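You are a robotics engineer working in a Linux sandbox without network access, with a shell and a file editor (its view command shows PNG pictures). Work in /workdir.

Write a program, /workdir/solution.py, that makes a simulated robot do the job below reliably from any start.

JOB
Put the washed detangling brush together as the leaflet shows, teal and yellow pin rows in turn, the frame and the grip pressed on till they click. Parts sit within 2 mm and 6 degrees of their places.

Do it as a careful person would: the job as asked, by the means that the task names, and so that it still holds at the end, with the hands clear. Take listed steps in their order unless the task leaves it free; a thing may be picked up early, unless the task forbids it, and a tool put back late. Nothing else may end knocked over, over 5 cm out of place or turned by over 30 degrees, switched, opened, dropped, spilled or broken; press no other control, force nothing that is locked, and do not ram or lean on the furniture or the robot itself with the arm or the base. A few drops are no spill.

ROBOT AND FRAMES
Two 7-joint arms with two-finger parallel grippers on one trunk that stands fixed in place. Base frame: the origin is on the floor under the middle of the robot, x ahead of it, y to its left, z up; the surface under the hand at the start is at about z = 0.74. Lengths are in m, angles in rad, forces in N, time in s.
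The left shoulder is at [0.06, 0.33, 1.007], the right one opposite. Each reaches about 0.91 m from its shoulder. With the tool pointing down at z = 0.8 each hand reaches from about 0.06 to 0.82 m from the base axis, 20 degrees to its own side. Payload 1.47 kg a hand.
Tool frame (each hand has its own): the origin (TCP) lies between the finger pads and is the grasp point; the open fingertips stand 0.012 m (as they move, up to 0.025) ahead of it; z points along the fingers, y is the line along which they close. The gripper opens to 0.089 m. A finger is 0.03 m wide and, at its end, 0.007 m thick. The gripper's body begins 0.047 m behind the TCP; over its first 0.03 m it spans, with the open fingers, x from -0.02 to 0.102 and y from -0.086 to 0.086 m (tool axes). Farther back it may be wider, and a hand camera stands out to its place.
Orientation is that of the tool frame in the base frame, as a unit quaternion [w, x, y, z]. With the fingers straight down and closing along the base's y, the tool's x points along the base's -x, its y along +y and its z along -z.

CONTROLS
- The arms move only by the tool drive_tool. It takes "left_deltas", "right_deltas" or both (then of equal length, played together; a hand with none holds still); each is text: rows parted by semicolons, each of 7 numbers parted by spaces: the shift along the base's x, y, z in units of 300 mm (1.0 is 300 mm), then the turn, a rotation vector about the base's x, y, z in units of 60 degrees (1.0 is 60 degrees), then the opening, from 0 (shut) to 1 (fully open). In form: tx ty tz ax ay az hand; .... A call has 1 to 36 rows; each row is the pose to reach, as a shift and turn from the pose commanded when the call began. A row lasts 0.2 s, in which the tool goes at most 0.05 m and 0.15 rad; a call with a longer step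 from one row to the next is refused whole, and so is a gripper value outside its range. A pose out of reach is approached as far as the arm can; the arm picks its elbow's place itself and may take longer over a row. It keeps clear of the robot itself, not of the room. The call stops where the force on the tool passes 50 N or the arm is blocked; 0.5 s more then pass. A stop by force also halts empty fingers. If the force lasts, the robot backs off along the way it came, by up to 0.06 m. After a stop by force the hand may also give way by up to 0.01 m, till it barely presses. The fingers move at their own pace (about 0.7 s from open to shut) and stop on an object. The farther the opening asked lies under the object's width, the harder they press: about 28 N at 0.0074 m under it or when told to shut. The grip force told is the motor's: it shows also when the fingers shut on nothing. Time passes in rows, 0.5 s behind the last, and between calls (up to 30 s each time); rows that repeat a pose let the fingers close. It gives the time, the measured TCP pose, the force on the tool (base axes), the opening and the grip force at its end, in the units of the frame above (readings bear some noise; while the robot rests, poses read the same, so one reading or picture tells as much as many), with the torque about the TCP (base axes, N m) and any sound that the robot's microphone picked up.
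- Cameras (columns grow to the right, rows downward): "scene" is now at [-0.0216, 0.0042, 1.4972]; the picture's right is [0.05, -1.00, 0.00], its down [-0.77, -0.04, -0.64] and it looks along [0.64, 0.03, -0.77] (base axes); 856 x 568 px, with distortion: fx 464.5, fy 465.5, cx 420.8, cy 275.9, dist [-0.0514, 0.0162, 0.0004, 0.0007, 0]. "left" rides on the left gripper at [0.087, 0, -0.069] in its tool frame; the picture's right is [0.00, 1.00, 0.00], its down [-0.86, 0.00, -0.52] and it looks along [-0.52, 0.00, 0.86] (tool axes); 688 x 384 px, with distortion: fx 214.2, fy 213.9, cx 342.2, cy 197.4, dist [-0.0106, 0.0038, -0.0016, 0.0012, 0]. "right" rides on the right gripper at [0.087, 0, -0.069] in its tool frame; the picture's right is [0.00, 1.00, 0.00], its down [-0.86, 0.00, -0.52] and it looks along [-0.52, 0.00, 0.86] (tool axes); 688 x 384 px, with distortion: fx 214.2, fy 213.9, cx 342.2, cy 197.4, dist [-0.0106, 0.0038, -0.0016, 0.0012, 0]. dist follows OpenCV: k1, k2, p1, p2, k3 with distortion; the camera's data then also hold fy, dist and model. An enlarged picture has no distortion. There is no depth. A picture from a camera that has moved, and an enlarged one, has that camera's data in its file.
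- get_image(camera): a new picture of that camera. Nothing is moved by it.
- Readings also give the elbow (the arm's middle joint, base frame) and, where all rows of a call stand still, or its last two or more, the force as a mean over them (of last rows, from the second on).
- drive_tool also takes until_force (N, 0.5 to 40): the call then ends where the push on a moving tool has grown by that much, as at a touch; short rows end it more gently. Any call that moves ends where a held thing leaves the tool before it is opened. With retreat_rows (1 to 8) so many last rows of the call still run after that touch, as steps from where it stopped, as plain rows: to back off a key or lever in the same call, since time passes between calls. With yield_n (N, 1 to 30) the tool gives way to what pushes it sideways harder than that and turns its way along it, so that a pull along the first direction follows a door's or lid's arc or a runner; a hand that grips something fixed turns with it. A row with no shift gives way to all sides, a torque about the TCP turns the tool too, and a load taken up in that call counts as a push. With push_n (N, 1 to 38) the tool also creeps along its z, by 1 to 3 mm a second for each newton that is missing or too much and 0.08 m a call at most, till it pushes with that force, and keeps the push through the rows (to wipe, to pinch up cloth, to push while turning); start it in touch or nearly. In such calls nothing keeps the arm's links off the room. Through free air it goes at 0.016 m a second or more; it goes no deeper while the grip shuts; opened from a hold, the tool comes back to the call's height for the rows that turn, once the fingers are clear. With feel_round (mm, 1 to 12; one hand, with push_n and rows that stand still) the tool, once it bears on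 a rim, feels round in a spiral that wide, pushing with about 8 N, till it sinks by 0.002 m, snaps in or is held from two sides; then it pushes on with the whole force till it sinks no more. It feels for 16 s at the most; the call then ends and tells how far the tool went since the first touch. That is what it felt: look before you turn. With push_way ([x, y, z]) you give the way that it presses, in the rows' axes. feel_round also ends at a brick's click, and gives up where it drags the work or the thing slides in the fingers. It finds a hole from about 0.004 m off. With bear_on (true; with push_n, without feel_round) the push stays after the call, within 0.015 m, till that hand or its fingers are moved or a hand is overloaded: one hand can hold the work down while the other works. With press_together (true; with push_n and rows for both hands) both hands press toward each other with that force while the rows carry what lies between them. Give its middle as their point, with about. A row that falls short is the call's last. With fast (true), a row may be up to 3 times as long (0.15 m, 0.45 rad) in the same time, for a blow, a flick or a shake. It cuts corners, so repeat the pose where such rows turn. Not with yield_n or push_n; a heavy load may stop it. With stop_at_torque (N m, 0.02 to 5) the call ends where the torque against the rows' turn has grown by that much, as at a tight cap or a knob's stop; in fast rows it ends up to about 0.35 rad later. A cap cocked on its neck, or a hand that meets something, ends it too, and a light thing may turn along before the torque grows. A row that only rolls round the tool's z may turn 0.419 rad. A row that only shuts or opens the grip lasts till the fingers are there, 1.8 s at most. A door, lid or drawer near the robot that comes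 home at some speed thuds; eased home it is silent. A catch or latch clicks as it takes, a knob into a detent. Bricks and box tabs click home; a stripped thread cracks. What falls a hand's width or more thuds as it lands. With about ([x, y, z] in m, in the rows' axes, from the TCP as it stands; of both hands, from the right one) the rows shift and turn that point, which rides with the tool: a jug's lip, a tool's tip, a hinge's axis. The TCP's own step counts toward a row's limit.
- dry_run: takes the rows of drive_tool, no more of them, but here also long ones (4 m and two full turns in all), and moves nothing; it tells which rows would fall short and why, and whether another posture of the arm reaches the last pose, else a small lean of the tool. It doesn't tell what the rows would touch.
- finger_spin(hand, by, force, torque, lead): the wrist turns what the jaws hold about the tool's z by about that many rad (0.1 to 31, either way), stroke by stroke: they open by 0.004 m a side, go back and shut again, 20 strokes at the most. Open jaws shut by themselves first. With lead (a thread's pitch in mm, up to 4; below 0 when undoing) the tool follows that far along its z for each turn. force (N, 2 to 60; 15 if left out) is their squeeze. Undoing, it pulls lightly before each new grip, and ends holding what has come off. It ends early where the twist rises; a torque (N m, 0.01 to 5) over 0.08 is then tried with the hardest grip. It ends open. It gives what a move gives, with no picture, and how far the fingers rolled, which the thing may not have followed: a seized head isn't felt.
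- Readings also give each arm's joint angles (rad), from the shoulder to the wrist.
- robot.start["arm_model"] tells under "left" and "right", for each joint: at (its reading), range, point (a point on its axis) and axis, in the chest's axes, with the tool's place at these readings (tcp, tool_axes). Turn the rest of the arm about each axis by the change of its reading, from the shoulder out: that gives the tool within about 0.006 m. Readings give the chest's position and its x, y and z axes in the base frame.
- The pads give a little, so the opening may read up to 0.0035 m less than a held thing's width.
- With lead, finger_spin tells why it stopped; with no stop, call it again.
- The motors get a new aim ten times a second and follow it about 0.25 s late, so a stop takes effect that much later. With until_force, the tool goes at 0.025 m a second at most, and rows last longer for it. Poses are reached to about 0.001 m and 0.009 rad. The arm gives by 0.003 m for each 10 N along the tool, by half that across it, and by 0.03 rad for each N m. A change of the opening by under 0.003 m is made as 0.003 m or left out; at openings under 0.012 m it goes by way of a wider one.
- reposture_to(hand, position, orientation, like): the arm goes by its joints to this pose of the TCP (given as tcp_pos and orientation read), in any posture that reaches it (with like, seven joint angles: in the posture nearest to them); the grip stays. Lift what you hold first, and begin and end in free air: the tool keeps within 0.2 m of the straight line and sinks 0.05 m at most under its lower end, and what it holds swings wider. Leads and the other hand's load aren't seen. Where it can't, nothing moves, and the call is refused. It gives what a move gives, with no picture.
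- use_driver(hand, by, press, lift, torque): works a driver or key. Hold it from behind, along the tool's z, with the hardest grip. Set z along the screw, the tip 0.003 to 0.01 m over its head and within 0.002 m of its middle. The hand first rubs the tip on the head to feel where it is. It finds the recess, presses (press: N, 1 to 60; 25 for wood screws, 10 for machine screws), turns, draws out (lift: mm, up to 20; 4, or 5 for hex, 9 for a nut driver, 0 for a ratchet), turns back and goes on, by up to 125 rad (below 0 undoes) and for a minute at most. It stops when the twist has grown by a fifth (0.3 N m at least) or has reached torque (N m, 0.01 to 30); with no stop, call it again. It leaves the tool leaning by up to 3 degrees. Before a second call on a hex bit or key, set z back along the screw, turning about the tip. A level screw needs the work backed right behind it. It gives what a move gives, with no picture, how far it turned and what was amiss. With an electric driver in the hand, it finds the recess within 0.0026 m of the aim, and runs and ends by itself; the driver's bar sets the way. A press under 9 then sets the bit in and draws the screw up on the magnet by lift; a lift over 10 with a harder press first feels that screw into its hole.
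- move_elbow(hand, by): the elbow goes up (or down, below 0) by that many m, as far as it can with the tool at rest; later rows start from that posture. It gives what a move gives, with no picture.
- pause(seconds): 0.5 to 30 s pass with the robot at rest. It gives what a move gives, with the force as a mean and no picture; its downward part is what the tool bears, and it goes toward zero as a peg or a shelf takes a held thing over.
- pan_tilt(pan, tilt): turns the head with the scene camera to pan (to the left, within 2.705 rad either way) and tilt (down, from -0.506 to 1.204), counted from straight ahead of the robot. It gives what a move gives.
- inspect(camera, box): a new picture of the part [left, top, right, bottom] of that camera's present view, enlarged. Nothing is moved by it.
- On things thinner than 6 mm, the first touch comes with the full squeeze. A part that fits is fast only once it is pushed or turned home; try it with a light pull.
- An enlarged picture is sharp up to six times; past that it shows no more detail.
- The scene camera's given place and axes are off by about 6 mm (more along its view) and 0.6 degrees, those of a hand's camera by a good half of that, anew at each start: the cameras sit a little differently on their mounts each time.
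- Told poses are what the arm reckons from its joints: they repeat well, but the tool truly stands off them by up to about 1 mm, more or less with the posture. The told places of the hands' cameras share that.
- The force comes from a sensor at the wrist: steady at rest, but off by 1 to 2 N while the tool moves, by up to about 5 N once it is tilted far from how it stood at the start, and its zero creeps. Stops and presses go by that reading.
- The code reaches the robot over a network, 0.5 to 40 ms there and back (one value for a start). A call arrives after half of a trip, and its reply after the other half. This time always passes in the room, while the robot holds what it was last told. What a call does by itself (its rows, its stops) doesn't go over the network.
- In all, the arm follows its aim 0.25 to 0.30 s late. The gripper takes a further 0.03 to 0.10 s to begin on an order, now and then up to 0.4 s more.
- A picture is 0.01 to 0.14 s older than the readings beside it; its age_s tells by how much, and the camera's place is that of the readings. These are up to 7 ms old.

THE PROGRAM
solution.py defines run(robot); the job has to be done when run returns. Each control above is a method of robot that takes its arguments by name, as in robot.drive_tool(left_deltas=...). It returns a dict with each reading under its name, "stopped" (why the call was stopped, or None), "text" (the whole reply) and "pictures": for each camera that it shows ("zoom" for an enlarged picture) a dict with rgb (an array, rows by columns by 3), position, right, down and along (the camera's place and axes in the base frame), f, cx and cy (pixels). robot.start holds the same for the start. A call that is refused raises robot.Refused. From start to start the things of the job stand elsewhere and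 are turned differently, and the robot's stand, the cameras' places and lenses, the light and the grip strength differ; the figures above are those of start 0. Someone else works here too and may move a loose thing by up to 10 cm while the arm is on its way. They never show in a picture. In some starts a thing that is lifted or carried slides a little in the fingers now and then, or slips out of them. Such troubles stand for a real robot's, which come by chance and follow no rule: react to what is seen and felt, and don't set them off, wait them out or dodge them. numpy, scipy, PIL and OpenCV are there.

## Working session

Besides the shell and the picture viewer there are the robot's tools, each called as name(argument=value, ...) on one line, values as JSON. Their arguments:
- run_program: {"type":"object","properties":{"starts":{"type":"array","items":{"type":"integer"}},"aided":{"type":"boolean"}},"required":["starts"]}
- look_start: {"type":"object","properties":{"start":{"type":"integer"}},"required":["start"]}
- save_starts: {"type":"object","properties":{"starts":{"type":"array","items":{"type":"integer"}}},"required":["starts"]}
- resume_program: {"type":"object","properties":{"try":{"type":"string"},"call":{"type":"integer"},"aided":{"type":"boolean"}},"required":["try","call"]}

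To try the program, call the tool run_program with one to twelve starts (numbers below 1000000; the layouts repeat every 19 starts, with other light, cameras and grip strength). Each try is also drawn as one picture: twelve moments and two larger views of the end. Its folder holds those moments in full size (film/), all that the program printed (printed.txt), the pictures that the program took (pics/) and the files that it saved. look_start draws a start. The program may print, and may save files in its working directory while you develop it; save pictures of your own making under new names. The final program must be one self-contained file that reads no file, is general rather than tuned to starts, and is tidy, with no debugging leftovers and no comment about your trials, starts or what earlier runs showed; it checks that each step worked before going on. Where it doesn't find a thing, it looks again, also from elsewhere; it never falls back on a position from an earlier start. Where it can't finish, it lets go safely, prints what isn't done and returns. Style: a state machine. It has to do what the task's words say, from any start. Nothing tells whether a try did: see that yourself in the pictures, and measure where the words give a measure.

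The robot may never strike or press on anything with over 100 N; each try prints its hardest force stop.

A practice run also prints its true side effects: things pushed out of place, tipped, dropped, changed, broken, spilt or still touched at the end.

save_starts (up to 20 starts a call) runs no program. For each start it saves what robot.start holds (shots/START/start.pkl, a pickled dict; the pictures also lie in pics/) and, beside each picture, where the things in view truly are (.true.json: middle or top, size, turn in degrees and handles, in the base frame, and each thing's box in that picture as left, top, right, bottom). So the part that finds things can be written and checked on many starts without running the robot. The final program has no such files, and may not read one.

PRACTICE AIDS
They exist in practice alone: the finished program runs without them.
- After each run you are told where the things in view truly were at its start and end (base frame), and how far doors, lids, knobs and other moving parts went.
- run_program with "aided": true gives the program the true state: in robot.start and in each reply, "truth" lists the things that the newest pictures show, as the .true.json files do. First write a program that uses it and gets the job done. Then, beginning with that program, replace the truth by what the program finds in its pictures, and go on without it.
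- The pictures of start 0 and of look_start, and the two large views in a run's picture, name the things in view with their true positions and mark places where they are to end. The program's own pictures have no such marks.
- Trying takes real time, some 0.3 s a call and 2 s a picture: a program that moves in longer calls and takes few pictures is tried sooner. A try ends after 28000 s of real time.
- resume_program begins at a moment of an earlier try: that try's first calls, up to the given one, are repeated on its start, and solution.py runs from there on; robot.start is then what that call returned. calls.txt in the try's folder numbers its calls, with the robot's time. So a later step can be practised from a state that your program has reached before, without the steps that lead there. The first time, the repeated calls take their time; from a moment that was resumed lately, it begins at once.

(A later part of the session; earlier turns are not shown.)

```bash
cd /workdir && cat src/b_vision.py
```

```text
# ---------------------------------------------------------------- pictures

def disc_kernel(radius):
    size = 2 * max(1, int(round(radius))) + 1
    return cv2.getStructuringElement(cv2.MORPH_ELLIPSE, (size, size))


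def camera_pose(picture):
    u, _, v = np.linalg.svd(np.array([picture["right"], picture["down"], picture["along"]]).T)
    pose = shift(*picture["position"])
    pose[:3, :3] = u @ v
    return pose


def box_around(picture, pose, points):
    """The part of a camera's view that holds the points."""
    local = apply(inverse(pose), points)
    u = local[:, :2] / np.maximum(local[:, 2:], 0.02) * picture["f"] + [picture["cx"], picture["cy"]]
    size = np.array(picture["rgb"].shape[1::-1])
    low = np.clip(u.min(0) - 2, 0, size - 40)
    high = np.clip(u.max(0) + 2, low + 40, size)
    return [int(v) for v in (*low, *high)]


GREY = (0.0, 0.11, -0.1)


def is_neutral(tones):
    """Tones are the logarithms of green, of red over green and of blue over green."""
    return (np.abs(tones - GREY)[..., 1:] < 0.2).all(-1)


def grown(strong, weak):
    """A colour's mask with the paler parts that touch it, as under glare."""
    _, labels = cv2.connectedComponents((strong | weak).view(np.uint8))
    return np.isin(labels, np.unique(labels[strong]))


class View:
    """An enlarged picture. Things in it are pairs of a shape and its pose in the base frame."""

    def __init__(self, picture, correction=np.eye(4), fingers=()):
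        self.told = camera_pose(picture)
        self.pose = self.told @ correction
        self.to_camera = inverse(self.pose)
        self.f, self.centre = picture["f"], np.array([picture["cx"], picture["cy"]])
        self.fingers = list(fingers)
        self.image = cv2.GaussianBlur(picture["rgb"].astype(np.float32), (0, 0), 0.8)
        self.size = np.array(self.image.shape[1::-1])
        red, green, blue = np.log(self.image + 4).transpose(2, 0, 1)
        red, blue, lit = red - green, blue - green, self.image.max(2) > 22
        self.tones = np.stack([green, red, blue], -1)
        neutral = is_neutral(self.tones) & (green > np.median(green))
        _, grey_red, grey_blue = np.median(self.tones[neutral], 0) if neutral.mean() > 0.02 else GREY
        coarse = np.clip(self.tones[::4, ::4] * 60 + 128, 0, 255).astype(np.uint8)
        self.around = (cv2.resize(cv2.medianBlur(coarse, 21), tuple(self.size)) - 128.0) / 60
        self.masks = {"purple": grown(lit & (blue > 0.2) & (red > 0.15), (blue > grey_blue + 0.13) & (red > grey_red)),
                      "teal": grown(lit & (red < -0.3) & (blue > -0.5), lit & (red < grey_red - 0.25)),
                      "yellow": grown(lit & (blue < -1.05), lit & (blue < np.minimum(2.2 * self.around[..., 2], -0.4) - 0.2))}
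        self.gates = {name: cv2.dilate(mask.astype(np.float32), disc_kernel(2)) for name, mask in self.masks.items()}

    def project(self, local):
        return local[..., :2] / np.maximum(local[..., 2:], 0.01) * self.f + self.centre

    def pixels(self, points):
        return self.project(apply(self.to_camera, points))

    def point(self, pixel, z):
        ray = self.pose[:3, :3] @ np.r_[(pixel - self.centre) / self.f, 1]
        return self.pose[:3, 3] + ray * (z - self.pose[2, 3]) / min(ray[2], -0.05)

    def scale(self, point):
        """Pixels to the metre at a point."""
        return self.f / max(apply(self.to_camera, point)[2], 0.03)

    def paint(self, things, origin=(0, 0), size=None):
        """The outlines of things, as a mask of the picture or of a window in it."""
        canvas = np.zeros(tuple((self.size if size is None else size)[::-1]), np.uint8)
        for shape, pose in things:
            local = self.to_camera @ pose
            for lump in shape.lumps:
                u = np.clip(self.project(apply(local, lump)) - origin, -9000, 9000)
                cv2.fillConvexPoly(canvas, cv2.convexHull((u * 16).astype(np.int32)), 1, shift=4)
        return canvas.view(bool)

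    def hidden(self, local, things):
        """Which of the points (camera frame) lie behind one of the things."""
        result = np.zeros(len(local), bool)
        nearer = local * (1 - 0.4 * MM / length(local, axis=1))[:, None]
        for shape, pose in things:
            a, b, c = apply(self.to_camera @ pose, shape.triangles).transpose(1, 0, 2)
            normal = np.cross(b - a, c - a)
            offset = (normal * a).sum(1)
            a, b, c, normal, offset = (v[offset < 0] for v in (a, b, c, normal, offset))
            behind = nearer @ normal.T < offset
            for p, q in ((a, b), (b, c), (c, a)):
                behind &= nearer @ np.cross(p, q).T <= 0
            result |= behind.any(1)
        return result

    def edge_points(self, shape, pose, others):
        """The numbers of those edge points of a shape that the picture should show."""
        to_camera = self.to_camera @ pose
        local = apply(to_camera, shape.points)
        first, second = (((n @ to_camera[:3, :3].T) * unit(local)).sum(1) < -0.02 for n in shape.normals)
        u = self.project(local)
        inside = (u > 4).all(1) & (u < self.size - 5).all(1)
        shown = np.flatnonzero(inside & ((first != second) | (first & second & shape.sharp)))
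        return shown[~self.hidden(local[shown], [(shape, pose), *others, *self.fingers])]

    def steps_across(self, u, normals, span, colour):
        """Places and strengths of the changes in colour along short lines through the pixels u."""
        across, along = np.arange(-span - 2.0, span + 3), np.arange(-2.0, 3)
        line = u[:, None] + across[None, :, None] * normals[:, None]
        grid = line[:, :, None] + along[:, None] * (normals @ [[0, 1], [-1, 0]])[:, None, None]
        grid = grid.reshape(len(u), -1, 2).astype(np.float32)
        colours = cv2.remap(self.image, grid, None, cv2.INTER_LINEAR, borderMode=cv2.BORDER_REPLICATE)
        colours = colours.reshape(len(u), len(across), len(along), 3).mean(2)
        slope = length(colours[:, 2:] - colours[:, :-2], axis=2)
        before, here, after = slope[:, :-2], slope[:, 1:-1], slope[:, 2:]
        peak = (here > before) & (here >= after)
        places = across[2:-2] + peak * 0.5 * (before - after) / np.minimum(before - 2 * here + after, -1e-6)
        noise = 3 * np.percentile(slope, 25) + 0.5
        strength = peak * np.maximum(here - noise, 0)
        strength = strength / (strength + noise)
        if colour:
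            strength *= cv2.remap(self.gates[colour], line[:, 2:-2].astype(np.float32), None, cv2.INTER_LINEAR)
        return places, strength


class Sighting:
    """A part fitted to a view. support: the share of its edges found; cover: of its outline in its colour."""

    def __init__(self, kind, pose, support=0.0, cover=0.0):
        self.kind, self.pose, self.support, self.cover = kind, pose, support, cover

    @property
    def score(self):
        return self.support * self.cover

    @property
    def likely(self):
        return self.support > (0.25 if self.kind.colour else 0.5) and self.cover > 0.75

    @property
    def good(self):
        return self.support > 0.45 and self.likely


class Slack:
    """How far a part may be from a guess: in mm along and across an axis, in degrees about it and off it."""

    def __init__(self, along, across, about, off, axis=UP):
        self.along, self.across, self.about, self.off, self.axis = along, across, about, off, axis

    def spread(self, pose):
        """The same, for the part's own three shifts and three turns."""
        share = (self.axis @ pose[:3, :3]) ** 2
        return np.r_[MM * (self.along * share + self.across * (1 - share)),
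                     DEG * (self.about * share + self.off * (1 - share))]


def fit(view, kind, guess, slack, others=(), blur=2.0, start=np.zeros(6)):
    """Fits a part's edges to a view. others may hide it; blur: how far (mm) the edges are sought at first."""
    shape, spread = kind.shape, slack.spread(guess)
    to_middle = shift(*shape.middle)
    offset, support = start, 0.0
    pose = guess @ to_middle @ motion(offset) @ inverse(to_middle)
    for width in [w for w in (4, 3, 2, 1.4, 1.0, 0.7, 0.5, 0.35, 0.25, 0.18) if w <= blur]:
        shown = view.edge_points(shape, pose, others)
        if len(shown) < 25:
            return Sighting(kind, guess)
        to_camera = view.to_camera @ pose
        local = apply(to_camera, shape.points[shown])
        u = view.project(local)
        ahead = view.project(local + 1e-4 * shape.directions[shown] @ to_camera[:3, :3].T)
        normals = unit(ahead - u) @ [[0, 1], [-1, 0]]
        sigma = max(0.7, width * MM * view.scale(kind.middle(pose)))
        places, strength = view.steps_across(u, normals, int(3 * sigma) + 4, kind.colour)
        pull = np.c_[normals * view.f, -(normals * (u - view.centre)).sum(1)] / local[:, 2:] @ to_camera[:3, :3]
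        jacobian = np.c_[pull, np.cross(shape.points[shown] - shape.middle, pull)] * spread
        step = np.zeros(6)
        for _ in range(10):
            weights = strength * np.exp(-0.5 * ((places - (jacobian @ step)[:, None]) / sigma) ** 2)
            total = weights.sum(1)
            aims = (weights * places).sum(1) / np.maximum(total, 1e-9)
            trust = total / (total + 0.15) / sigma ** 2 * min(1.0, 12 / width / len(shown))
            step = np.linalg.solve(jacobian.T @ (jacobian * trust[:, None]) + np.eye(6),
                                   jacobian.T @ (trust * aims) - offset / spread)
        offset = offset + step * spread
        pose = guess @ to_middle @ motion(offset) @ inverse(to_middle)
        support = np.minimum(total / 0.3, 1).mean()
    return Sighting(kind, pose, support, colour_cover(view, kind, pose, others))


def colour_cover(view, kind, pose, others):
    """The share of a coloured part's unhidden outline that has its colour."""
    if not kind.colour:
        return 1.0
    rows, columns = np.nonzero(view.paint([(kind.shape, pose)]))
    rows, columns = rows[::1 + len(rows) // 500], columns[::1 + len(rows) // 500]
    if not len(rows):
        return 0.0
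    top = apply(view.to_camera @ pose, kind.shape.middle + UP * (kind.height / 2 - 6 * MM * (kind is BACK)))
    normal = (view.to_camera @ pose)[:3, 2]
    rays = np.c_[(np.c_[columns, rows] - view.centre) / view.f, np.ones(len(rows))]
    local = rays * np.clip((top @ normal) / (rays @ normal - 1e-9), top[2] - 0.06, top[2] + 0.06)[:, None]
    free = ~view.hidden(local, [*others, *view.fingers])
    if kind is BACK:
        free &= ~view.paint(others)[rows, columns]
    return view.gates[kind.colour][rows, columns][free].mean() if free.any() else 0.0


def best_of(sightings):
    return max(sightings, key=lambda s: s.score)


def measure(view, kind, guess, slack, others=()):
    """The best of several fits that start from different sides of the guess."""
    spread = slack.spread(guess)
    loose = np.flatnonzero(spread > np.repeat([1.6 * MM, 3.5 * DEG], 3))
    starts = [np.zeros(6)] + [k * spread * np.eye(6)[i] for i in loose for k in (-1, 1)]
    return best_of([fit(view, kind, guess, slack, others, 0.7)]
                   + [fit(view, kind, guess, slack, others, 2.0, start) for start in starts])


# ---------------------------------------------------------------- finding parts

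def blobs(view, mask, join):
    """The separate patches of a mask, as arrays of pixels."""
    joined = cv2.dilate(mask.astype(np.uint8), disc_kernel(join))
    count, labels = cv2.connectedComponents(joined)
    patches = [np.argwhere(mask & (labels == i))[:, ::-1] for i in range(1, count)]
    return [patch for patch in patches if len(patch) > 5]


def covered(view, known):
    """The pixels in which no loose part is looked for: those of the fingers and of the known upper parts."""
    things = [thing for thing in known if thing[0] not in (BACK.shape, PAD.shape)]
    margin = view.scale(view.point(view.size / 2, BOARD)) * MM
    return cv2.dilate(view.paint([*things, *view.fingers]).view(np.uint8), disc_kernel(margin)).view(bool)


def outline_guesses(view, kind, known, carried=()):
    """For each patch of a part's colour: the poses whose outlines match it best, one for each attitude.

    known: things whose place in the picture is left out; carried: things on the part, in its frame.
    """
    scale = view.scale(view.point(view.size / 2, BOARD))
    blocked = covered(view, known)
    support = TABLE if kind is BACK else BOARD
    found = []
    for patch in blobs(view, view.masks[kind.colour] & ~blocked, scale * (4 if kind is BACK else 1.2) * MM):
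        place = view.point(patch.mean(0), support + kind.height / 2)
        extent = length(kind.shape.size) * view.scale(place)
        if not 0.3 * extent < length(np.ptp(patch, axis=0)) < 1.6 * extent:
            continue
        low = np.maximum(patch.mean(0) - 0.8 * extent, 0).astype(int)
        high = np.minimum(patch.mean(0) + 0.8 * extent, view.size).astype(int)
        target = np.zeros(blocked.shape, bool)
        target[patch[:, 1], patch[:, 0]] = True
        window = np.s_[low[1]:high[1], low[0]:high[0]]
        target, free = target[window], ~blocked[window]

        def match(attitude, yaw):
            pose, overlap = kind.resting(attitude, yaw, place[:2], support), 0.0
            for last in (False, True):
                drawn = view.paint([(kind.shape, pose)], low, high - low) & free
                if carried:
                    drawn &= ~view.paint([(shape, pose @ on) for shape, on in carried], low, high - low)
                m = cv2.moments(drawn.view(np.uint8), True)
                if not m["m00"]:
                    break
                overlap = np.count_nonzero(drawn & target) / np.count_nonzero(drawn | target)
                middle = low + np.array([m["m10"], m["m01"]]) / m["m00"]
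                pose = shift(*(place - view.point(middle, place[2]))) @ pose
            return overlap, yaw, pose

        options = []
        for attitude in kind.attitudes:
            whole = 360 if kind is BACK or attitude is ON_SIDE else 180
            yaw = max((match(attitude, y * DEG) for y in range(0, whole, 10)), key=lambda m: m[0])[1]
            overlap, _, pose = max((match(attitude, yaw + y * DEG) for y in range(-6, 7, 2)), key=lambda m: m[0])
            options.append((overlap, pose))
        top = max(overlap for overlap, _ in options)
        if top > 0.4:
            found.append((top, [pose for overlap, pose in options if overlap > 0.8 * top]))
    return sorted(found, key=lambda f: -f[0])


class Plan:
    """A view redrawn as seen from straight above; rows run along x, columns along y."""

    def __init__(self, view, low, high, z, cell):
        self.low, self.cell = np.array(low), cell
        x, y = np.meshgrid(*(np.arange(a, b, cell) for a, b in zip(low, high)), indexing="ij")
        self.places = np.stack([x, y], -1)
        self.grid = view.pixels(np.stack([x, y, np.full_like(x, z)], -1)).astype(np.float32)
        self.tones = cv2.remap(view.tones, self.grid, None, cv2.INTER_LINEAR, borderMode=cv2.BORDER_REPLICATE)
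        self.seen = self.of(~view.paint(view.fingers))

    def of(self, mask):
        return cv2.remap(mask.view(np.uint8), self.grid, None, cv2.INTER_NEAREST).view(bool)

    def cells(self, places):
        index = np.round((np.asarray(places)[..., :2] - self.low) / self.cell).astype(int)
        index = np.clip(index, 0, np.array(self.seen.shape) - 1)
        return index[..., 0], index[..., 1]

    def matches(self, features, template, apart):
        """The three best places (score, xy, yaw) of a template, a function of the part's own x and y in mm."""
        reach = int(0.07 / self.cell)
        x, y = np.mgrid[-reach:reach + 1, -reach:reach + 1] * self.cell / MM
        best, yaws = np.full(self.seen.shape, -1.0), np.zeros(self.seen.shape)
        for yaw in np.arange(0, 180, 4) * DEG:
            kernel = template(x * np.cos(yaw) + y * np.sin(yaw), y * np.cos(yaw) - x * np.sin(yaw)).astype(np.float32)
            kernel = np.where(kernel > 0, kernel / kernel[kernel > 0].sum(), kernel / -kernel[kernel < 0].sum())
            for feature in features:
                score = cv2.filter2D((feature * self.seen).astype(np.float32), -1, kernel)
                yaws[score > best] = yaw
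                best = np.maximum(best, score)
        found = []
        for _ in range(3):
            i = np.unravel_index(best.argmax(), best.shape)
            found.append((best[i], self.places[i], yaws[i]))
            best[length(self.places - self.places[i], axis=-1) < apart] = -1
        return found


def pad_template(x, y):
    slot = (np.abs(x - SLOT_PITCH * np.round(x / SLOT_PITCH)) < 3.1) & (np.abs(x) < 45) & (np.abs(y) < 21.5)
    return ((np.abs(x) < 49) & (np.abs(y) < 24)) - 2.0 * slot


def frame_template(x, y):
    outside, inside = np.maximum(np.abs(x) - 56, np.abs(y) - 30), np.maximum(np.abs(x) - 46, np.abs(y) - 19)
    return 2.0 * ((outside < 0) & (inside > 0)) - ((outside < 8) & (inside > -8))


def pattern_guesses(view, kind, low, high, cell, apart):
    """Poses of the pad, by its stripes, or of the frame, a grey ring on wood or on the lighter table."""
    support = BOARD if kind is PAD else BOARD + 7 * MM
    plan = Plan(view, low, high, support + kind.height, cell)
    light = plan.tones[..., 0]
    neutral = is_neutral(plan.tones)
    if kind is PAD:
        stripes = np.clip((light - cv2.GaussianBlur(light, (0, 0), 5 * MM / cell)) / 0.3, -0.5, 0.5)
        found = plan.matches([stripes], pad_template, apart)
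    else:
        darker = cv2.morphologyEx(light, cv2.MORPH_CLOSE, disc_kernel(14 * MM / cell)) - light > 0.18
        found = plan.matches([neutral, neutral & darker], frame_template, apart)
    return [(score, [kind.resting(UPRIGHT, yaw, xy, support)]) for score, xy, yaw in found if score > 0.1]


def variants(view, kind, pose):
    """Other poses that a view may take for this one: turned over, at another level, or resting on an edge."""
    poses = [pose, kind.turned_over(pose)] if kind is GRIP else [pose]
    middle = kind.middle(pose)
    if kind is not BACK:
        levels = [shift(*view.point(view.pixels(middle), middle[2] + z * MM) - middle) for z in (-8, 10)]
        poses += [level @ p for p in poses for level in levels]
    if not kind.colour:
        for tilt in ((9, 0), (-9, 0), (0, 8), (0, -8)):
            poses.append(pose @ shift(z=kind.height) @ turn(*np.multiply(tilt, DEG)) @ shift(z=-kind.height))
    return poses


def spots(view, kind, known, low, high, cell):
    """Places between low and high where a view may show a part of this kind, the likeliest first."""
    if kind.colour:
        _, red, blue = view.tones.transpose(2, 0, 1)
        _, red_around, blue_around = view.around.transpose(2, 0, 1)
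        diluted = {"teal": (red < np.minimum(red_around - 0.22, 0.03)) & (blue > -0.6),
                   "yellow": blue < np.minimum(blue_around - 0.25, -0.7), "purple": False}[kind.colour]
        mask = (view.masks[kind.colour] | diluted) & (view.image.max(2) > 22) & ~covered(view, known)
        rated = []
        for patch in blobs(view, mask, 2):
            place = view.point(patch.mean(0), BOARD + kind.height / 2)
            outline = np.array([view.point(u, place[2])[:2] for u in cv2.convexHull(patch.astype(np.int32))[:, 0]])
            extent = max(cv2.minAreaRect(outline.astype(np.float32))[1]) / length(kind.shape.size)
            if 0.3 < extent < 1.8:
                rated.append((abs(np.log(extent)) + 2 * max(0, -kind.side * place[1]), place))
        places = [place for _, place in sorted(rated, key=lambda r: r[0])]
    else:
        places = [poses[0][:3, 3] for _, poses in pattern_guesses(view, kind, low, high, cell, 0.05)]
    return [p for p in places if (p[:2] > low).all() and (p[:2] < high).all()]


def detect(view, kind, near, known=(), carried=()):
    """All parts of a kind that a hand's view shows."""
    if kind.colour:
        guesses = outline_guesses(view, kind, known, carried)
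    else:
        guesses = pattern_guesses(view, kind, near[:2] - 0.12, near[:2] + 0.12, 1.25 * MM, 0.008)
    sightings = []
    for _, poses in guesses:
        others = [*known, *[(shape, poses[0] @ on) for shape, on in carried]]
        poses = [variant for pose in poses for variant in variants(view, kind, pose)]
        rough = best_of(fit(view, kind, pose, Slack(1.5, 8, 6, 1), others) for pose in poses)
        sightings.append(measure(view, kind, rough.pose, Slack(3, 5, 3, 2), others))
    sightings = sorted((s for s in sightings if s.likely), key=lambda s: -s.score)
    return sightings if kind in ROWS else sightings[:1]


class Survey:
    """What the head camera shows of the table: where parts may lie, free places, and how far back it is clear."""

    LOW, HIGH, CELL = (0.15, -0.6), (1.0, 0.85), 2 * MM

    def __init__(self, view):
        self.view = view
        self.plan = plan = Plan(view, self.LOW, self.HIGH, TABLE, self.CELL)
        light = cv2.GaussianBlur(plan.tones[..., 0], (0, 0), 1)
        marks = cv2.morphologyEx(light, cv2.MORPH_BLACKHAT, disc_kernel(4)) > 0.11
        neutral = is_neutral(cv2.GaussianBlur(plan.tones, (0, 0), 1)) & plan.seen
        bare = neutral & ~marks & (light > np.median(light[neutral]) - 0.8)
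        self.clearance = cv2.distanceTransform(np.pad(bare, 1).view(np.uint8), cv2.DIST_L2, 5)[1:-1, 1:-1] * self.CELL
        wood = (plan.tones[..., 2] < np.median(plan.tones[..., 2][neutral]) - 0.25) & (plan.tones[..., 1] > 0)
        count, labels = cv2.connectedComponents(cv2.morphologyEx(wood.view(np.uint8), cv2.MORPH_OPEN, disc_kernel(5)))
        patches = [plan.places[labels == i].astype(np.float32) for i in range(1, count)]
        boards = [p for p in patches if all(0.2 < side < 0.4 for side in cv2.minAreaRect(p)[1])]
        self.far = max((board[:, 0].max() for board in boards), default=0.85)

    def overreach(self, points):
        """How far any of the points reaches behind the parts boards, where the leaflet leans."""
        return max(0.0, (points[:, 0] - self.far - 0.2 * np.maximum(points[:, 2] - TABLE, 0)).max())

    def spots(self, kind, known):
        return spots(self.view, kind, known, self.LOW, (self.far + 0.03, self.HIGH[1]), self.CELL)

    def free_place(self, wish, offsets, room, avoid=()):
        """The place nearest the wish with bare table round each offset, clear of the points to avoid."""
        places = self.plan.places[::4, ::4].reshape(-1, 2)
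        clear = np.min([self.clearance[self.plan.cells(places + offset)] for offset in offsets], axis=0)
        for point in avoid:
            clear = np.minimum(clear, length(places - point[:2], axis=1) - 0.04)
        return places[np.argmin(length(places - wish, axis=1) + 20 * np.maximum(room - clear, 0))]
```

```bash
cd /workdir && cat src/z_dev.py devlib.py; tail -40 runs/012_start0/log.txt
```

```text
# ================================================================ DEV ONLY
import pickle, os, time, functools, traceback
_log = open("log.txt", "w") if os.path.basename(os.getcwd())[:3].isdigit() else open("/tmp/log.txt", "w")
np.set_printoptions(precision=1, suppress=True, linewidth=250)
_G = dict(n=0, view=None, fits=[], truth=None, job=None, t=0, depth=0)
_NAMES = {"brush back": "brush back", "slotted pad": "slotted pad", "teal pin row": "long pin row", "yellow pin row": "short pin row", "frame": "grey frame", "handle grip": "handle grip"}
_KINDS = [BACK, PAD, TEAL_ROW, YELLOW_ROW, FRAME, GRIP]
def say(*a):
    print(*a, file=_log, flush=True)
def _flush():
    v = _G["view"]
    if v is None: return
    im = np.clip(v.image[..., ::-1] * 1.4, 0, 255).astype(np.uint8).copy()
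    cs, _ = cv2.findContours(v.paint(v.fingers).astype(np.uint8), cv2.RETR_LIST, cv2.CHAIN_APPROX_SIMPLE)
    cv2.drawContours(im, cs, -1, (255, 100, 0), 1)
    for s, others in _G["fits"]:
        P = s.kind.shape.points[v.edge_points(s.kind.shape, s.pose, others)]
        for u in v.pixels(apply(s.pose, P)): cv2.circle(im, tuple(int(a) for a in np.clip(u, -999, 999) * 16), 8, (0, 0, 255) if s.good else (255, 0, 255), -1, cv2.LINE_AA, 4)
    cv2.putText(im, "%d %s" % (v.n, v.label), (4, 16), 0, 0.55, (255, 255, 255), 1, cv2.LINE_AA)
    os.makedirs("ov", exist_ok=True); cv2.imwrite("ov/%03d.jpg" % v.n, im)
    pickle.dump(dict(picture=v.picture, correction=inverse(v.told) @ v.pose, fingers=v.finger_args, calls=v.calls, truth=v.truth, label=v.label), open("ov/%03d.pkl" % v.n, "wb"))
    _G["view"], _G["fits"] = None, []
def _pack(x):
    if isinstance(x, Kind): return ("KIND", _KINDS.index(x))
    if isinstance(x, Shape):
        k = [k for k in _KINDS if k.shape is x]
        return ("SHAPE", _KINDS.index(k[0])) if k else ("FINGERS", x.gap)
    if isinstance(x, Slack): return ("SLACK", x.along, x.across, x.about, x.off, x.axis)
    if isinstance(x, (list, tuple)): return [_pack(i) for i in x]
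    return x
_fs = fingers_shape
def fingers_shape(gap):
    s = _fs(gap); s.gap = gap; return s
_vi = View.__init__
def _view_init(self, picture, correction=np.eye(4), fingers=()):
    _flush(); _vi(self, picture, correction, fingers)
    _G["n"] += 1; self.n, self.picture, self.calls, self.truth, self.label = _G["n"], picture, [], _G["truth"], _G.get("label", "")
    self.finger_args = _pack(list(fingers)); _G["view"] = self
View.__init__ = _view_init
def _desc(s):
    text = "%s %s y%.1f l%.1f s%.2f c%.2f" % (s.kind.name, s.kind.middle(s.pose) * 1e3, heading(s.pose) / DEG, lean(s.pose) / DEG, s.support, s.cover)
    T = [t["centre"] for t in _G["truth"] or [] if t["name"] == _NAMES[s.kind.name]]
    if T:
        d = s.kind.middle(s.pose) - T; text += " err %s" % (d[length(d, axis=1).argmin()] * 1e3)
    return text + ("" if s.good else " BAD")
def _wrap_vision(name, others_at):
    f = globals()[name]
    def g(view, *a, **k):
        _G["depth"] += 1
        try: r = f(view, *a, **k)
        finally: _G["depth"] -= 1
        if not _G["depth"]:
            view.calls.append((name, _pack(a), k)); others = a[others_at] if len(a) > others_at else ()
            for s in (r if isinstance(r, list) else [r]):
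                say("      v%d %s %s" % (view.n, name, _desc(s)))
                if view is _G["view"]: _G["fits"].append((s, others))
            if r == []: say("      v%d %s %s: none" % (view.n, name, a[0].name))
        return r
    globals()[name] = g
_wrap_vision("fit", 3); _wrap_vision("measure", 3); _wrap_vision("detect", 2)
_feel = Hand.feel
def _feel2(self, target, force, *a, **k):
    r = _feel(self, target, force, *a, **k)
    say("      feel %s %gN -> %s left %s f %s gap %.1f" % (self.side, force, r, (self.pose - target)[:3, 3] * 1e3, self.force, self.gap * 1e3)); return r
Hand.feel = _feel2
_cal = Hand.calibrate
def _cal2(self, back):
    r = _cal(self, back); c = six_of(self.correction)
    say("      calib", self.side, c[:3] * 1e3, (c[3:] / DEG).round(2).tolist(), None if r is None else (r[:3, 3] * 1e3, round(heading(r) / DEG, 2)), "res %.2f" % _G.get("res", -1)); return r
Hand.calibrate = _cal2
_lsq = least_squares
def least_squares(*a, **k):
    r = _lsq(*a, **k); _G["res"] = np.abs(r.fun).max(); return r
class _Robot:
    def __init__(self, robot): self._r = robot; self.start = robot.start; self.Refused = robot.Refused; self.count = 0
    def __getattr__(self, name):
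        def call(**k):
            self.count += 1; _G["call"] = self.count
            d = getattr(self._r, name)(**k)
            if d.get("pictures"): _G["truth"] = d.get("truth")
            _G["t"] = d.get("t", _G["t"])
            extra = [l for l in d["text"].split("\n") if not l.startswith(("left_", "right_", "chest", "head", "t:", "left joints", "right joints")) and "changed by as much" not in l]
            if extra and name not in ("inspect", "get_image"): say("      >>", " | ".join(extra)[:300])
            return d
        return call
def _wrap_state(name):
    f = getattr(Job, name)
    def g(self):
        h = self.hand; _G["label"] = "%s %s" % (name, self.step.words if self.todo else "")
        say("%5.0f c%d %s [%s] try %s %s gap %.1f" % (_G["t"], _G.get("call", 0), name.upper(), self.step.words if self.todo else "", self.step.tries if self.todo else "", h.side, h.gap * 1e3))
        try: return f(self)
        except Exception as e:
            say("      !!", type(e).__name__, e)
            if not isinstance(e, Trouble): traceback.print_exc(file=_log); _log.flush()
            raise
    g.__name__ = name; setattr(Job, name, g)
for _name in STATE_NAMES:
    if _name not in ("seat", "choose_grasp"): _wrap_state(_name)
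def run(robot):
    t0 = time.process_time()
    try:
        job = _G["job"] = Job(_Robot(robot)); job.run()
    finally:
        _flush(); say("cpu %.0f" % (time.process_time() - t0))
import pickle,time,glob,json,sys
exec(''.join(open('/workdir/src/'+f).read() for f in ('a_shapes.py','b_vision.py','c_hand.py','d_job.py')))
np.set_printoptions(precision=2,suppress=True,linewidth=200)
NAMES={'brush back':BACK,'slotted pad':PAD,'long pin row':TEAL_ROW,'short pin row':YELLOW_ROW,'grey frame':FRAME,'handle grip':GRIP}
KINDS=[BACK,PAD,TEAL_ROW,YELLOW_ROW,FRAME,GRIP]
def unpack(x):
    if isinstance(x,tuple):
        if x[0]=='KIND': return KINDS[x[1]]
        if x[0]=='SHAPE': return KINDS[x[1]].shape
        if x[0]=='FINGERS': return fingers_shape(x[1])
        if x[0]=='SLACK': return Slack(*x[1:])
    if isinstance(x,list): return [unpack(i) for i in x]
    return x
def load(run,n):
    d=pickle.load(open(glob.glob(f'/workdir/runs/{run}*/ov/{n:03d}.pkl')[0] if not str(run).startswith('/') else run,'rb'))
    v=View(d['picture'],d['correction'],unpack(d['fingers'])); v.truth=d['truth']; v.label=d['label']; v.raw=d['picture']['rgb']
    v.calls=[(name,unpack(a),k) for name,a,k in d['calls']]
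    return v
def redo(v,i=0):
    name,a,k=v.calls[i]; r=globals()[name](v,*a,**k); others=a[2 if name=='detect' else 3] if len(a)>(2 if name=='detect' else 3) else ()
    return (r if isinstance(r,list) else [r]),others
def overlay(view,sights,others=(),sc=1,gain=1.4,crop=None):
    im=cv2.resize(np.clip(view.raw[...,::-1]*gain,0,255).astype(np.uint8),None,fx=sc,fy=sc,interpolation=cv2.INTER_CUBIC)
    cs,_=cv2.findContours(view.paint(view.fingers).astype(np.uint8),cv2.RETR_LIST,cv2.CHAIN_APPROX_SIMPLE)
    cv2.drawContours(im,[(c*sc).astype(np.int32) for c in cs],-1,(255,100,0),1)
    for s in sights:
        P=s.kind.shape.points[view.edge_points(s.kind.shape,s.pose,others)]
        for u in view.pixels(apply(s.pose,P)): cv2.circle(im,tuple(int(a) for a in ((u+0.5)*sc-0.5)*16),8,(0,0,255),-1,cv2.LINE_AA,4)
    if crop is not None: im=im[int(crop[1]*sc):int(crop[3]*sc),int(crop[0]*sc):int(crop[2]*sc)]
    return im
def sheet(ims,cols,out='/workdir/pics/a.png'):
    h=max(i.shape[0] for i in ims); w=max(i.shape[1] for i in ims); rows=-(-len(ims)//cols); S=np.zeros((rows*h,cols*w,3),np.uint8)
    for k,i in enumerate(ims): S[k//cols*h:k//cols*h+i.shape[0],k%cols*w:k%cols*w+i.shape[1]]=i
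    cv2.imwrite(out,S)
def truth_of(v,kind): return [t for t in v.truth or [] if NAMES.get(t['name']) is kind]
def desc(s,v=None):
    e=''
    if v is not None and truth_of(v,s.kind):
        d=s.kind.middle(s.pose)-[t['centre'] for t in truth_of(v,s.kind)]; e=' err %s'%(d[length(d,axis=1).argmin()]*1e3).round(1)
    return '%s %s y%.1f l%.1f s%.2f c%.2f%s'%(s.kind.name,(s.kind.middle(s.pose)*1e3).round(1),heading(s.pose)/DEG,lean(s.pose)/DEG,s.support,s.cover,e)
      v100 measure frame [361.8   3.4 768.6] y87.9 l0.4 s0.87 c1.00 err [ 0.8 -0.6  1.6]
      v100 measure brush back [363.6  57.8 746.7] y87.9 l0.3 s0.69 c1.00 err [ 0.6 -0.2 -1.3]
  452 c348 INSERT [frame pressed on] try 4 left gap 59.8
      feel left 8N -> True left [ 0.2 -0.1  4.5] f [ 0.3 -0.1  0.5] gap 59.8
  456 c351 ALIGN [frame pressed on] try 5 left gap 59.8
      v101 measure frame [361.5   4.9 796.5] y87.9 l0.4 s0.89 c1.00 err [ 0.5 -1.1  1.5]
      v101 measure frame [361.5   4.9 796.5] y87.9 l0.4 s0.90 c1.00 err [ 0.5 -1.1  1.5]
      v101 measure brush back [364.5  58.  747.5] y88.0 l0.4 s0.70 c0.97 err [ 1.5 -1.  -0.5]
      v102 measure frame [361.6   3.8 768.1] y87.8 l0.7 s0.85 c1.00 err [ 0.6 -1.2  1.1]
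      v102 measure frame [361.6   3.7 768.1] y87.8 l0.7 s0.85 c1.00 err [ 0.6 -1.3  1.1]
      v102 measure brush back [363.9  58.4 746.9] y87.8 l0.3 s0.69 c0.97 err [ 0.9 -0.6 -1.1]
  459 c355 INSERT [frame pressed on] try 5 left gap 59.8
      feel left 8N -> True left [ 0.  -0.2  4.7] f [-0.3  0.2  1. ] gap 59.8
  463 c358 ALIGN [frame pressed on] try 6 left gap 59.8
      v103 measure frame [361.8   5.3 796.7] y87.9 l0.2 s0.89 c1.00 err [ 0.8 -0.7  0.7]
      v103 measure frame [361.8   5.3 796.7] y87.9 l0.2 s0.89 c1.00 err [ 0.8 -0.7  0.7]
      v103 measure brush back [364.1  58.3 747.1] y87.5 l0.4 s0.72 c0.98 err [ 1.1 -0.7 -0.9]
      v104 measure frame [360.9   5.  767.7] y87.4 l0.8 s0.86 c1.00 err [-0.1 -1.   1.7]
      v104 measure frame [360.9   5.  767.7] y87.4 l0.8 s0.86 c1.00 err [-0.1 -1.   1.7]
      v104 measure brush back [364.   59.2 746.9] y87.7 l0.3 s0.72 c0.99 err [ 1.   0.2 -1.1]
  466 c362 INSERT [frame pressed on] try 6 left gap 59.8
      feel left 8N -> True left [ 0.5 -0.2  4.5] f [0.3 0.3 0.5] gap 59.8
  471 c365 ALIGN [frame pressed on] try 7 left gap 59.8
      v105 measure frame [360.8   6.3 796.6] y87.5 l0.2 s0.88 c1.00 err [ 0.8 -0.7  1.6]
      v105 measure frame [360.8   6.3 796.5] y87.5 l0.2 s0.88 c1.00 err [ 0.8 -0.7  1.5]
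      v105 measure brush back [364.3  58.8 747.3] y87.7 l0.3 s0.72 c0.97 err [ 0.3 -1.2 -0.7]
      v106 measure frame [362.    5.6 767.9] y87.5 l0.3 s0.84 c1.00 err [ 1.  -1.4  1.9]
      v106 measure frame [362.    5.6 767.9] y87.5 l0.3 s0.84 c1.00 err [ 1.  -1.4  1.9]
      v106 measure brush back [364.4  59.3 747.2] y87.8 l0.3 s0.72 c0.97 err [ 0.4 -0.7 -0.8]
  474 c369 INSERT [frame pressed on] try 7 left gap 59.8
      feel left 8N -> True left [ 0.4 -0.9  4.5] f [0.2 0.2 0.3] gap 59.8
  479 c373 GIVE_UP [frame pressed on] try 8 left gap 59.8
  479 c373 FINISH [frame pressed on] try 8 left gap 59.8
      >> stopped in row 3 (left hand): the held thing left the tool; the commanded pose is now the measured one
      !! Trouble stopped in row 3 (left hand): the held thing left the tool; the commanded pose is now the measured one
  480 c374 RECOVER [frame pressed on] try 8 left gap 0.0
  480 c374 LET_GO [frame pressed on] try 8 left gap 0.0
  483 c376 GIVE_UP [frame pressed on] try 9 left gap 79.9
  483 c376 FINISH [frame pressed on] try 9 left gap 79.9
cpu 80
```

```bash
cd /workdir && grep -n "frame pressed on" runs/012_start0/log.txt | head -8; sed -n '/FIND \[frame/,/try 2/p' runs/012_start0/log.txt; ls runs/012_start0 runs/012_start0/film; tail -30 runs/012_start8/log.txt
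```

```text
232:  391 c299 FIND [frame pressed on] try 0 right gap 88.7
234:  401 c305 PICK [frame pressed on] try 0 left gap 88.7
238:  416 c313 CARRY [frame pressed on] try 0 left gap 59.8
239:  416 c313 ALIGN [frame pressed on] try 0 left gap 59.8
246:  423 c319 INSERT [frame pressed on] try 0 left gap 59.8
248:  428 c323 ALIGN [frame pressed on] try 1 left gap 59.8
255:  431 c327 INSERT [frame pressed on] try 1 left gap 59.8
257:  435 c330 ALIGN [frame pressed on] try 2 left gap 59.8
  391 c299 FIND [frame pressed on] try 0 right gap 88.7
      v88 detect frame [586.6 313.4 760.3] y98.1 l0.9 s0.94 c1.00 err [ 1.6 -0.6  1.3]
  401 c305 PICK [frame pressed on] try 0 left gap 88.7
      v89 detect frame [585.7 313.  760.9] y98.1 l0.7 s0.89 c1.00 err [ 0.7 -1.   1.9]
      v90 measure frame [585.3 313.5 761. ] y98.1 l0.5 s0.85 c1.00 err [ 0.3 -0.5  2. ]
      feel left 6N -> False left [0.1 0.2 0.4] f [ 0.   0.3 -0.3] gap 77.5
  416 c313 CARRY [frame pressed on] try 0 left gap 59.8
  416 c313 ALIGN [frame pressed on] try 0 left gap 59.8
      v91 measure frame [361.3   1.9 798.3] y87.8 l0.4 s0.91 c1.00 err [ 0.3 -1.1  1.3]
      v91 measure frame [361.3   1.9 798.3] y87.8 l0.4 s0.91 c1.00 err [ 0.3 -1.1  1.3]
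      v91 measure brush back [363.3  54.9 747.6] y87.4 l0.5 s0.76 c0.99 err [ 1.3 -1.1 -0.4]
      v92 measure frame [359.9   1.4 768.7] y87.3 l0.2 s0.83 c1.00 err [-0.1 -0.6  1.7]
      v92 measure frame [359.9   1.4 768.7] y87.3 l0.2 s0.83 c1.00 err [-0.1 -0.6  1.7]
      v92 measure brush back [362.9  55.9 746.7] y87.7 l0.4 s0.68 c0.99 err [ 0.9 -0.1 -1.3]
  423 c319 INSERT [frame pressed on] try 0 left gap 59.8
      feel left 8N -> True left [-0.1 -0.6  5.2] f [ 0.4 -0.1  0. ] gap 59.8
  428 c323 ALIGN [frame pressed on] try 1 left gap 59.8
      v93 measure frame [360.7   2.1 796.1] y87.7 l0.3 s0.89 c1.00 err [ 0.7 -0.9  1.1]
      v93 measure frame [360.7   2.1 796.1] y87.7 l0.3 s0.89 c1.00 err [ 0.7 -0.9  1.1]
      v93 measure brush back [362.9  56.3 747.1] y87.7 l0.5 s0.71 c0.97 err [ 0.9 -0.7 -0.9]
      v94 measure frame [360.1   2.7 768.3] y87.7 l0.2 s0.84 c1.00 err [ 0.1 -1.3  1.3]
      v94 measure frame [360.1   2.7 768.3] y87.7 l0.2 s0.84 c1.00 err [ 0.1 -1.3  1.3]
      v94 measure brush back [362.7  56.6 746.6] y87.9 l0.5 s0.74 c0.99 err [ 0.7 -0.4 -1.4]
  431 c327 INSERT [frame pressed on] try 1 left gap 59.8
      feel left 8N -> True left [ 0.6 -0.9  4.2] f [-0.1  0.9  0.6] gap 59.8
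  435 c330 ALIGN [frame pressed on] try 2 left gap 59.8
runs/012_start0:
calls.txt
film
film.png
log.txt
ov
pics
printed.txt
solution.py

runs/012_start0/film:
00_0s.png
01_23s.png
02_48s.png
03_70s.png
04_94s.png
05_124s.png
06_166s.png
07_208s.png
08_258s.png
09_323s.png
10_401s.png
11_487s.png
  323 c257 ALIGN [yellow pin row in slot 2] try 5 right gap 4.3
      v72 measure yellow pin row [376.7 -32.3 801.9] y0.0 l0.7 s0.95 c0.98 err [ 0.7 -0.3  2.9]
      v72 measure yellow pin row [377.7 -32.3 803.9] y0.0 l0.7 s0.94 c0.98 err [ 1.7 -0.3  4.9]
      v72 measure slotted pad [377.1  -5.9 754.8] y90.1 l0.5 s0.75 c1.00 err [1.1 0.1 1.8]
      v73 measure yellow pin row [376.7 -32.6 777.4] y-0.1 l0.6 s0.92 c0.97 err [ 0.7 -0.6  2.4]
      v73 measure yellow pin row [376.8 -32.6 777.6] y-0.1 l0.5 s0.93 c0.99 err [ 0.8 -0.6  2.6]
      v73 measure slotted pad [376.6  -6.2 754.4] y90.2 l0.6 s0.74 c1.00 err [ 0.6 -0.2  1.4]
  326 c261 INSERT [yellow pin row in slot 2] try 5 right gap 4.3
      feel right 8N -> True left [0.2 0.5 4.1] f [-0.7 -0.2  0.5] gap 4.3
  330 c264 ALIGN [yellow pin row in slot 2] try 6 right gap 4.3
      v74 measure yellow pin row [376.4 -32.7 802. ] y0.7 l0.4 s0.91 c0.97 err [ 1.4 -0.7  3. ]
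      v74 measure yellow pin row [376.8 -32.7 802.8] y0.7 l0.4 s0.92 c0.97 err [ 1.8 -0.7  3.8]
      v74 measure slotted pad [377.1  -6.2 754.2] y90.1 l0.6 s0.77 c1.00 err [ 1.1 -0.2  1.2]
      v75 measure yellow pin row [376.8 -32.3 777.2] y0.3 l0.9 s0.89 c0.99 err [ 0.8 -0.3  3.2]
      v75 measure yellow pin row [377.3 -32.3 778.2] y0.3 l0.3 s0.88 c0.97 err [ 1.3 -0.3  4.2]
      v75 measure slotted pad [376.7  -6.1 754.4] y90.2 l0.5 s0.76 c1.00 err [ 0.7 -0.1  1.4]
  332 c268 INSERT [yellow pin row in slot 2] try 6 right gap 4.3
      feel right 8N -> True left [0.3 0.7 4.4] f [-0.6 -0.2  0.4] gap 4.3
  337 c271 ALIGN [yellow pin row in slot 2] try 7 right gap 4.3
      v76 measure yellow pin row [376.8 -32.3 802.6] y0.3 l0.8 s0.94 c1.00 err [ 0.8 -0.3  2.6]
      v76 measure yellow pin row [377.2 -32.2 803.6] y0.2 l0.5 s0.94 c0.98 err [ 1.2 -0.2  3.6]
      v76 measure slotted pad [376.9  -6.2 754.5] y90.2 l0.5 s0.76 c1.00 err [ 0.9 -0.2  1.5]
      v77 measure yellow pin row [377.1 -31.4 777.7] y0.3 l0.5 s0.90 c0.99 err [ 1.1 -0.4  2.7]
      v77 measure yellow pin row [376.9 -31.5 777.2] y0.4 l0.7 s0.91 c0.99 err [ 0.9 -0.5  2.2]
      v77 measure slotted pad [376.7  -6.  754.6] y90.2 l0.5 s0.75 c1.00 err [0.7 0.  1.6]
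  340 c276 INSERT [yellow pin row in slot 2] try 7 right gap 4.3
      feel right 8N -> True left [0.8 0.9 4.3] f [-0.5 -0.4  0.1] gap 4.3
  345 c280 GIVE_UP [yellow pin row in slot 2] try 8 right gap 4.3
  345 c280 FINISH [yellow pin row in slot 2] try 8 right gap 4.3
cpu 52
```

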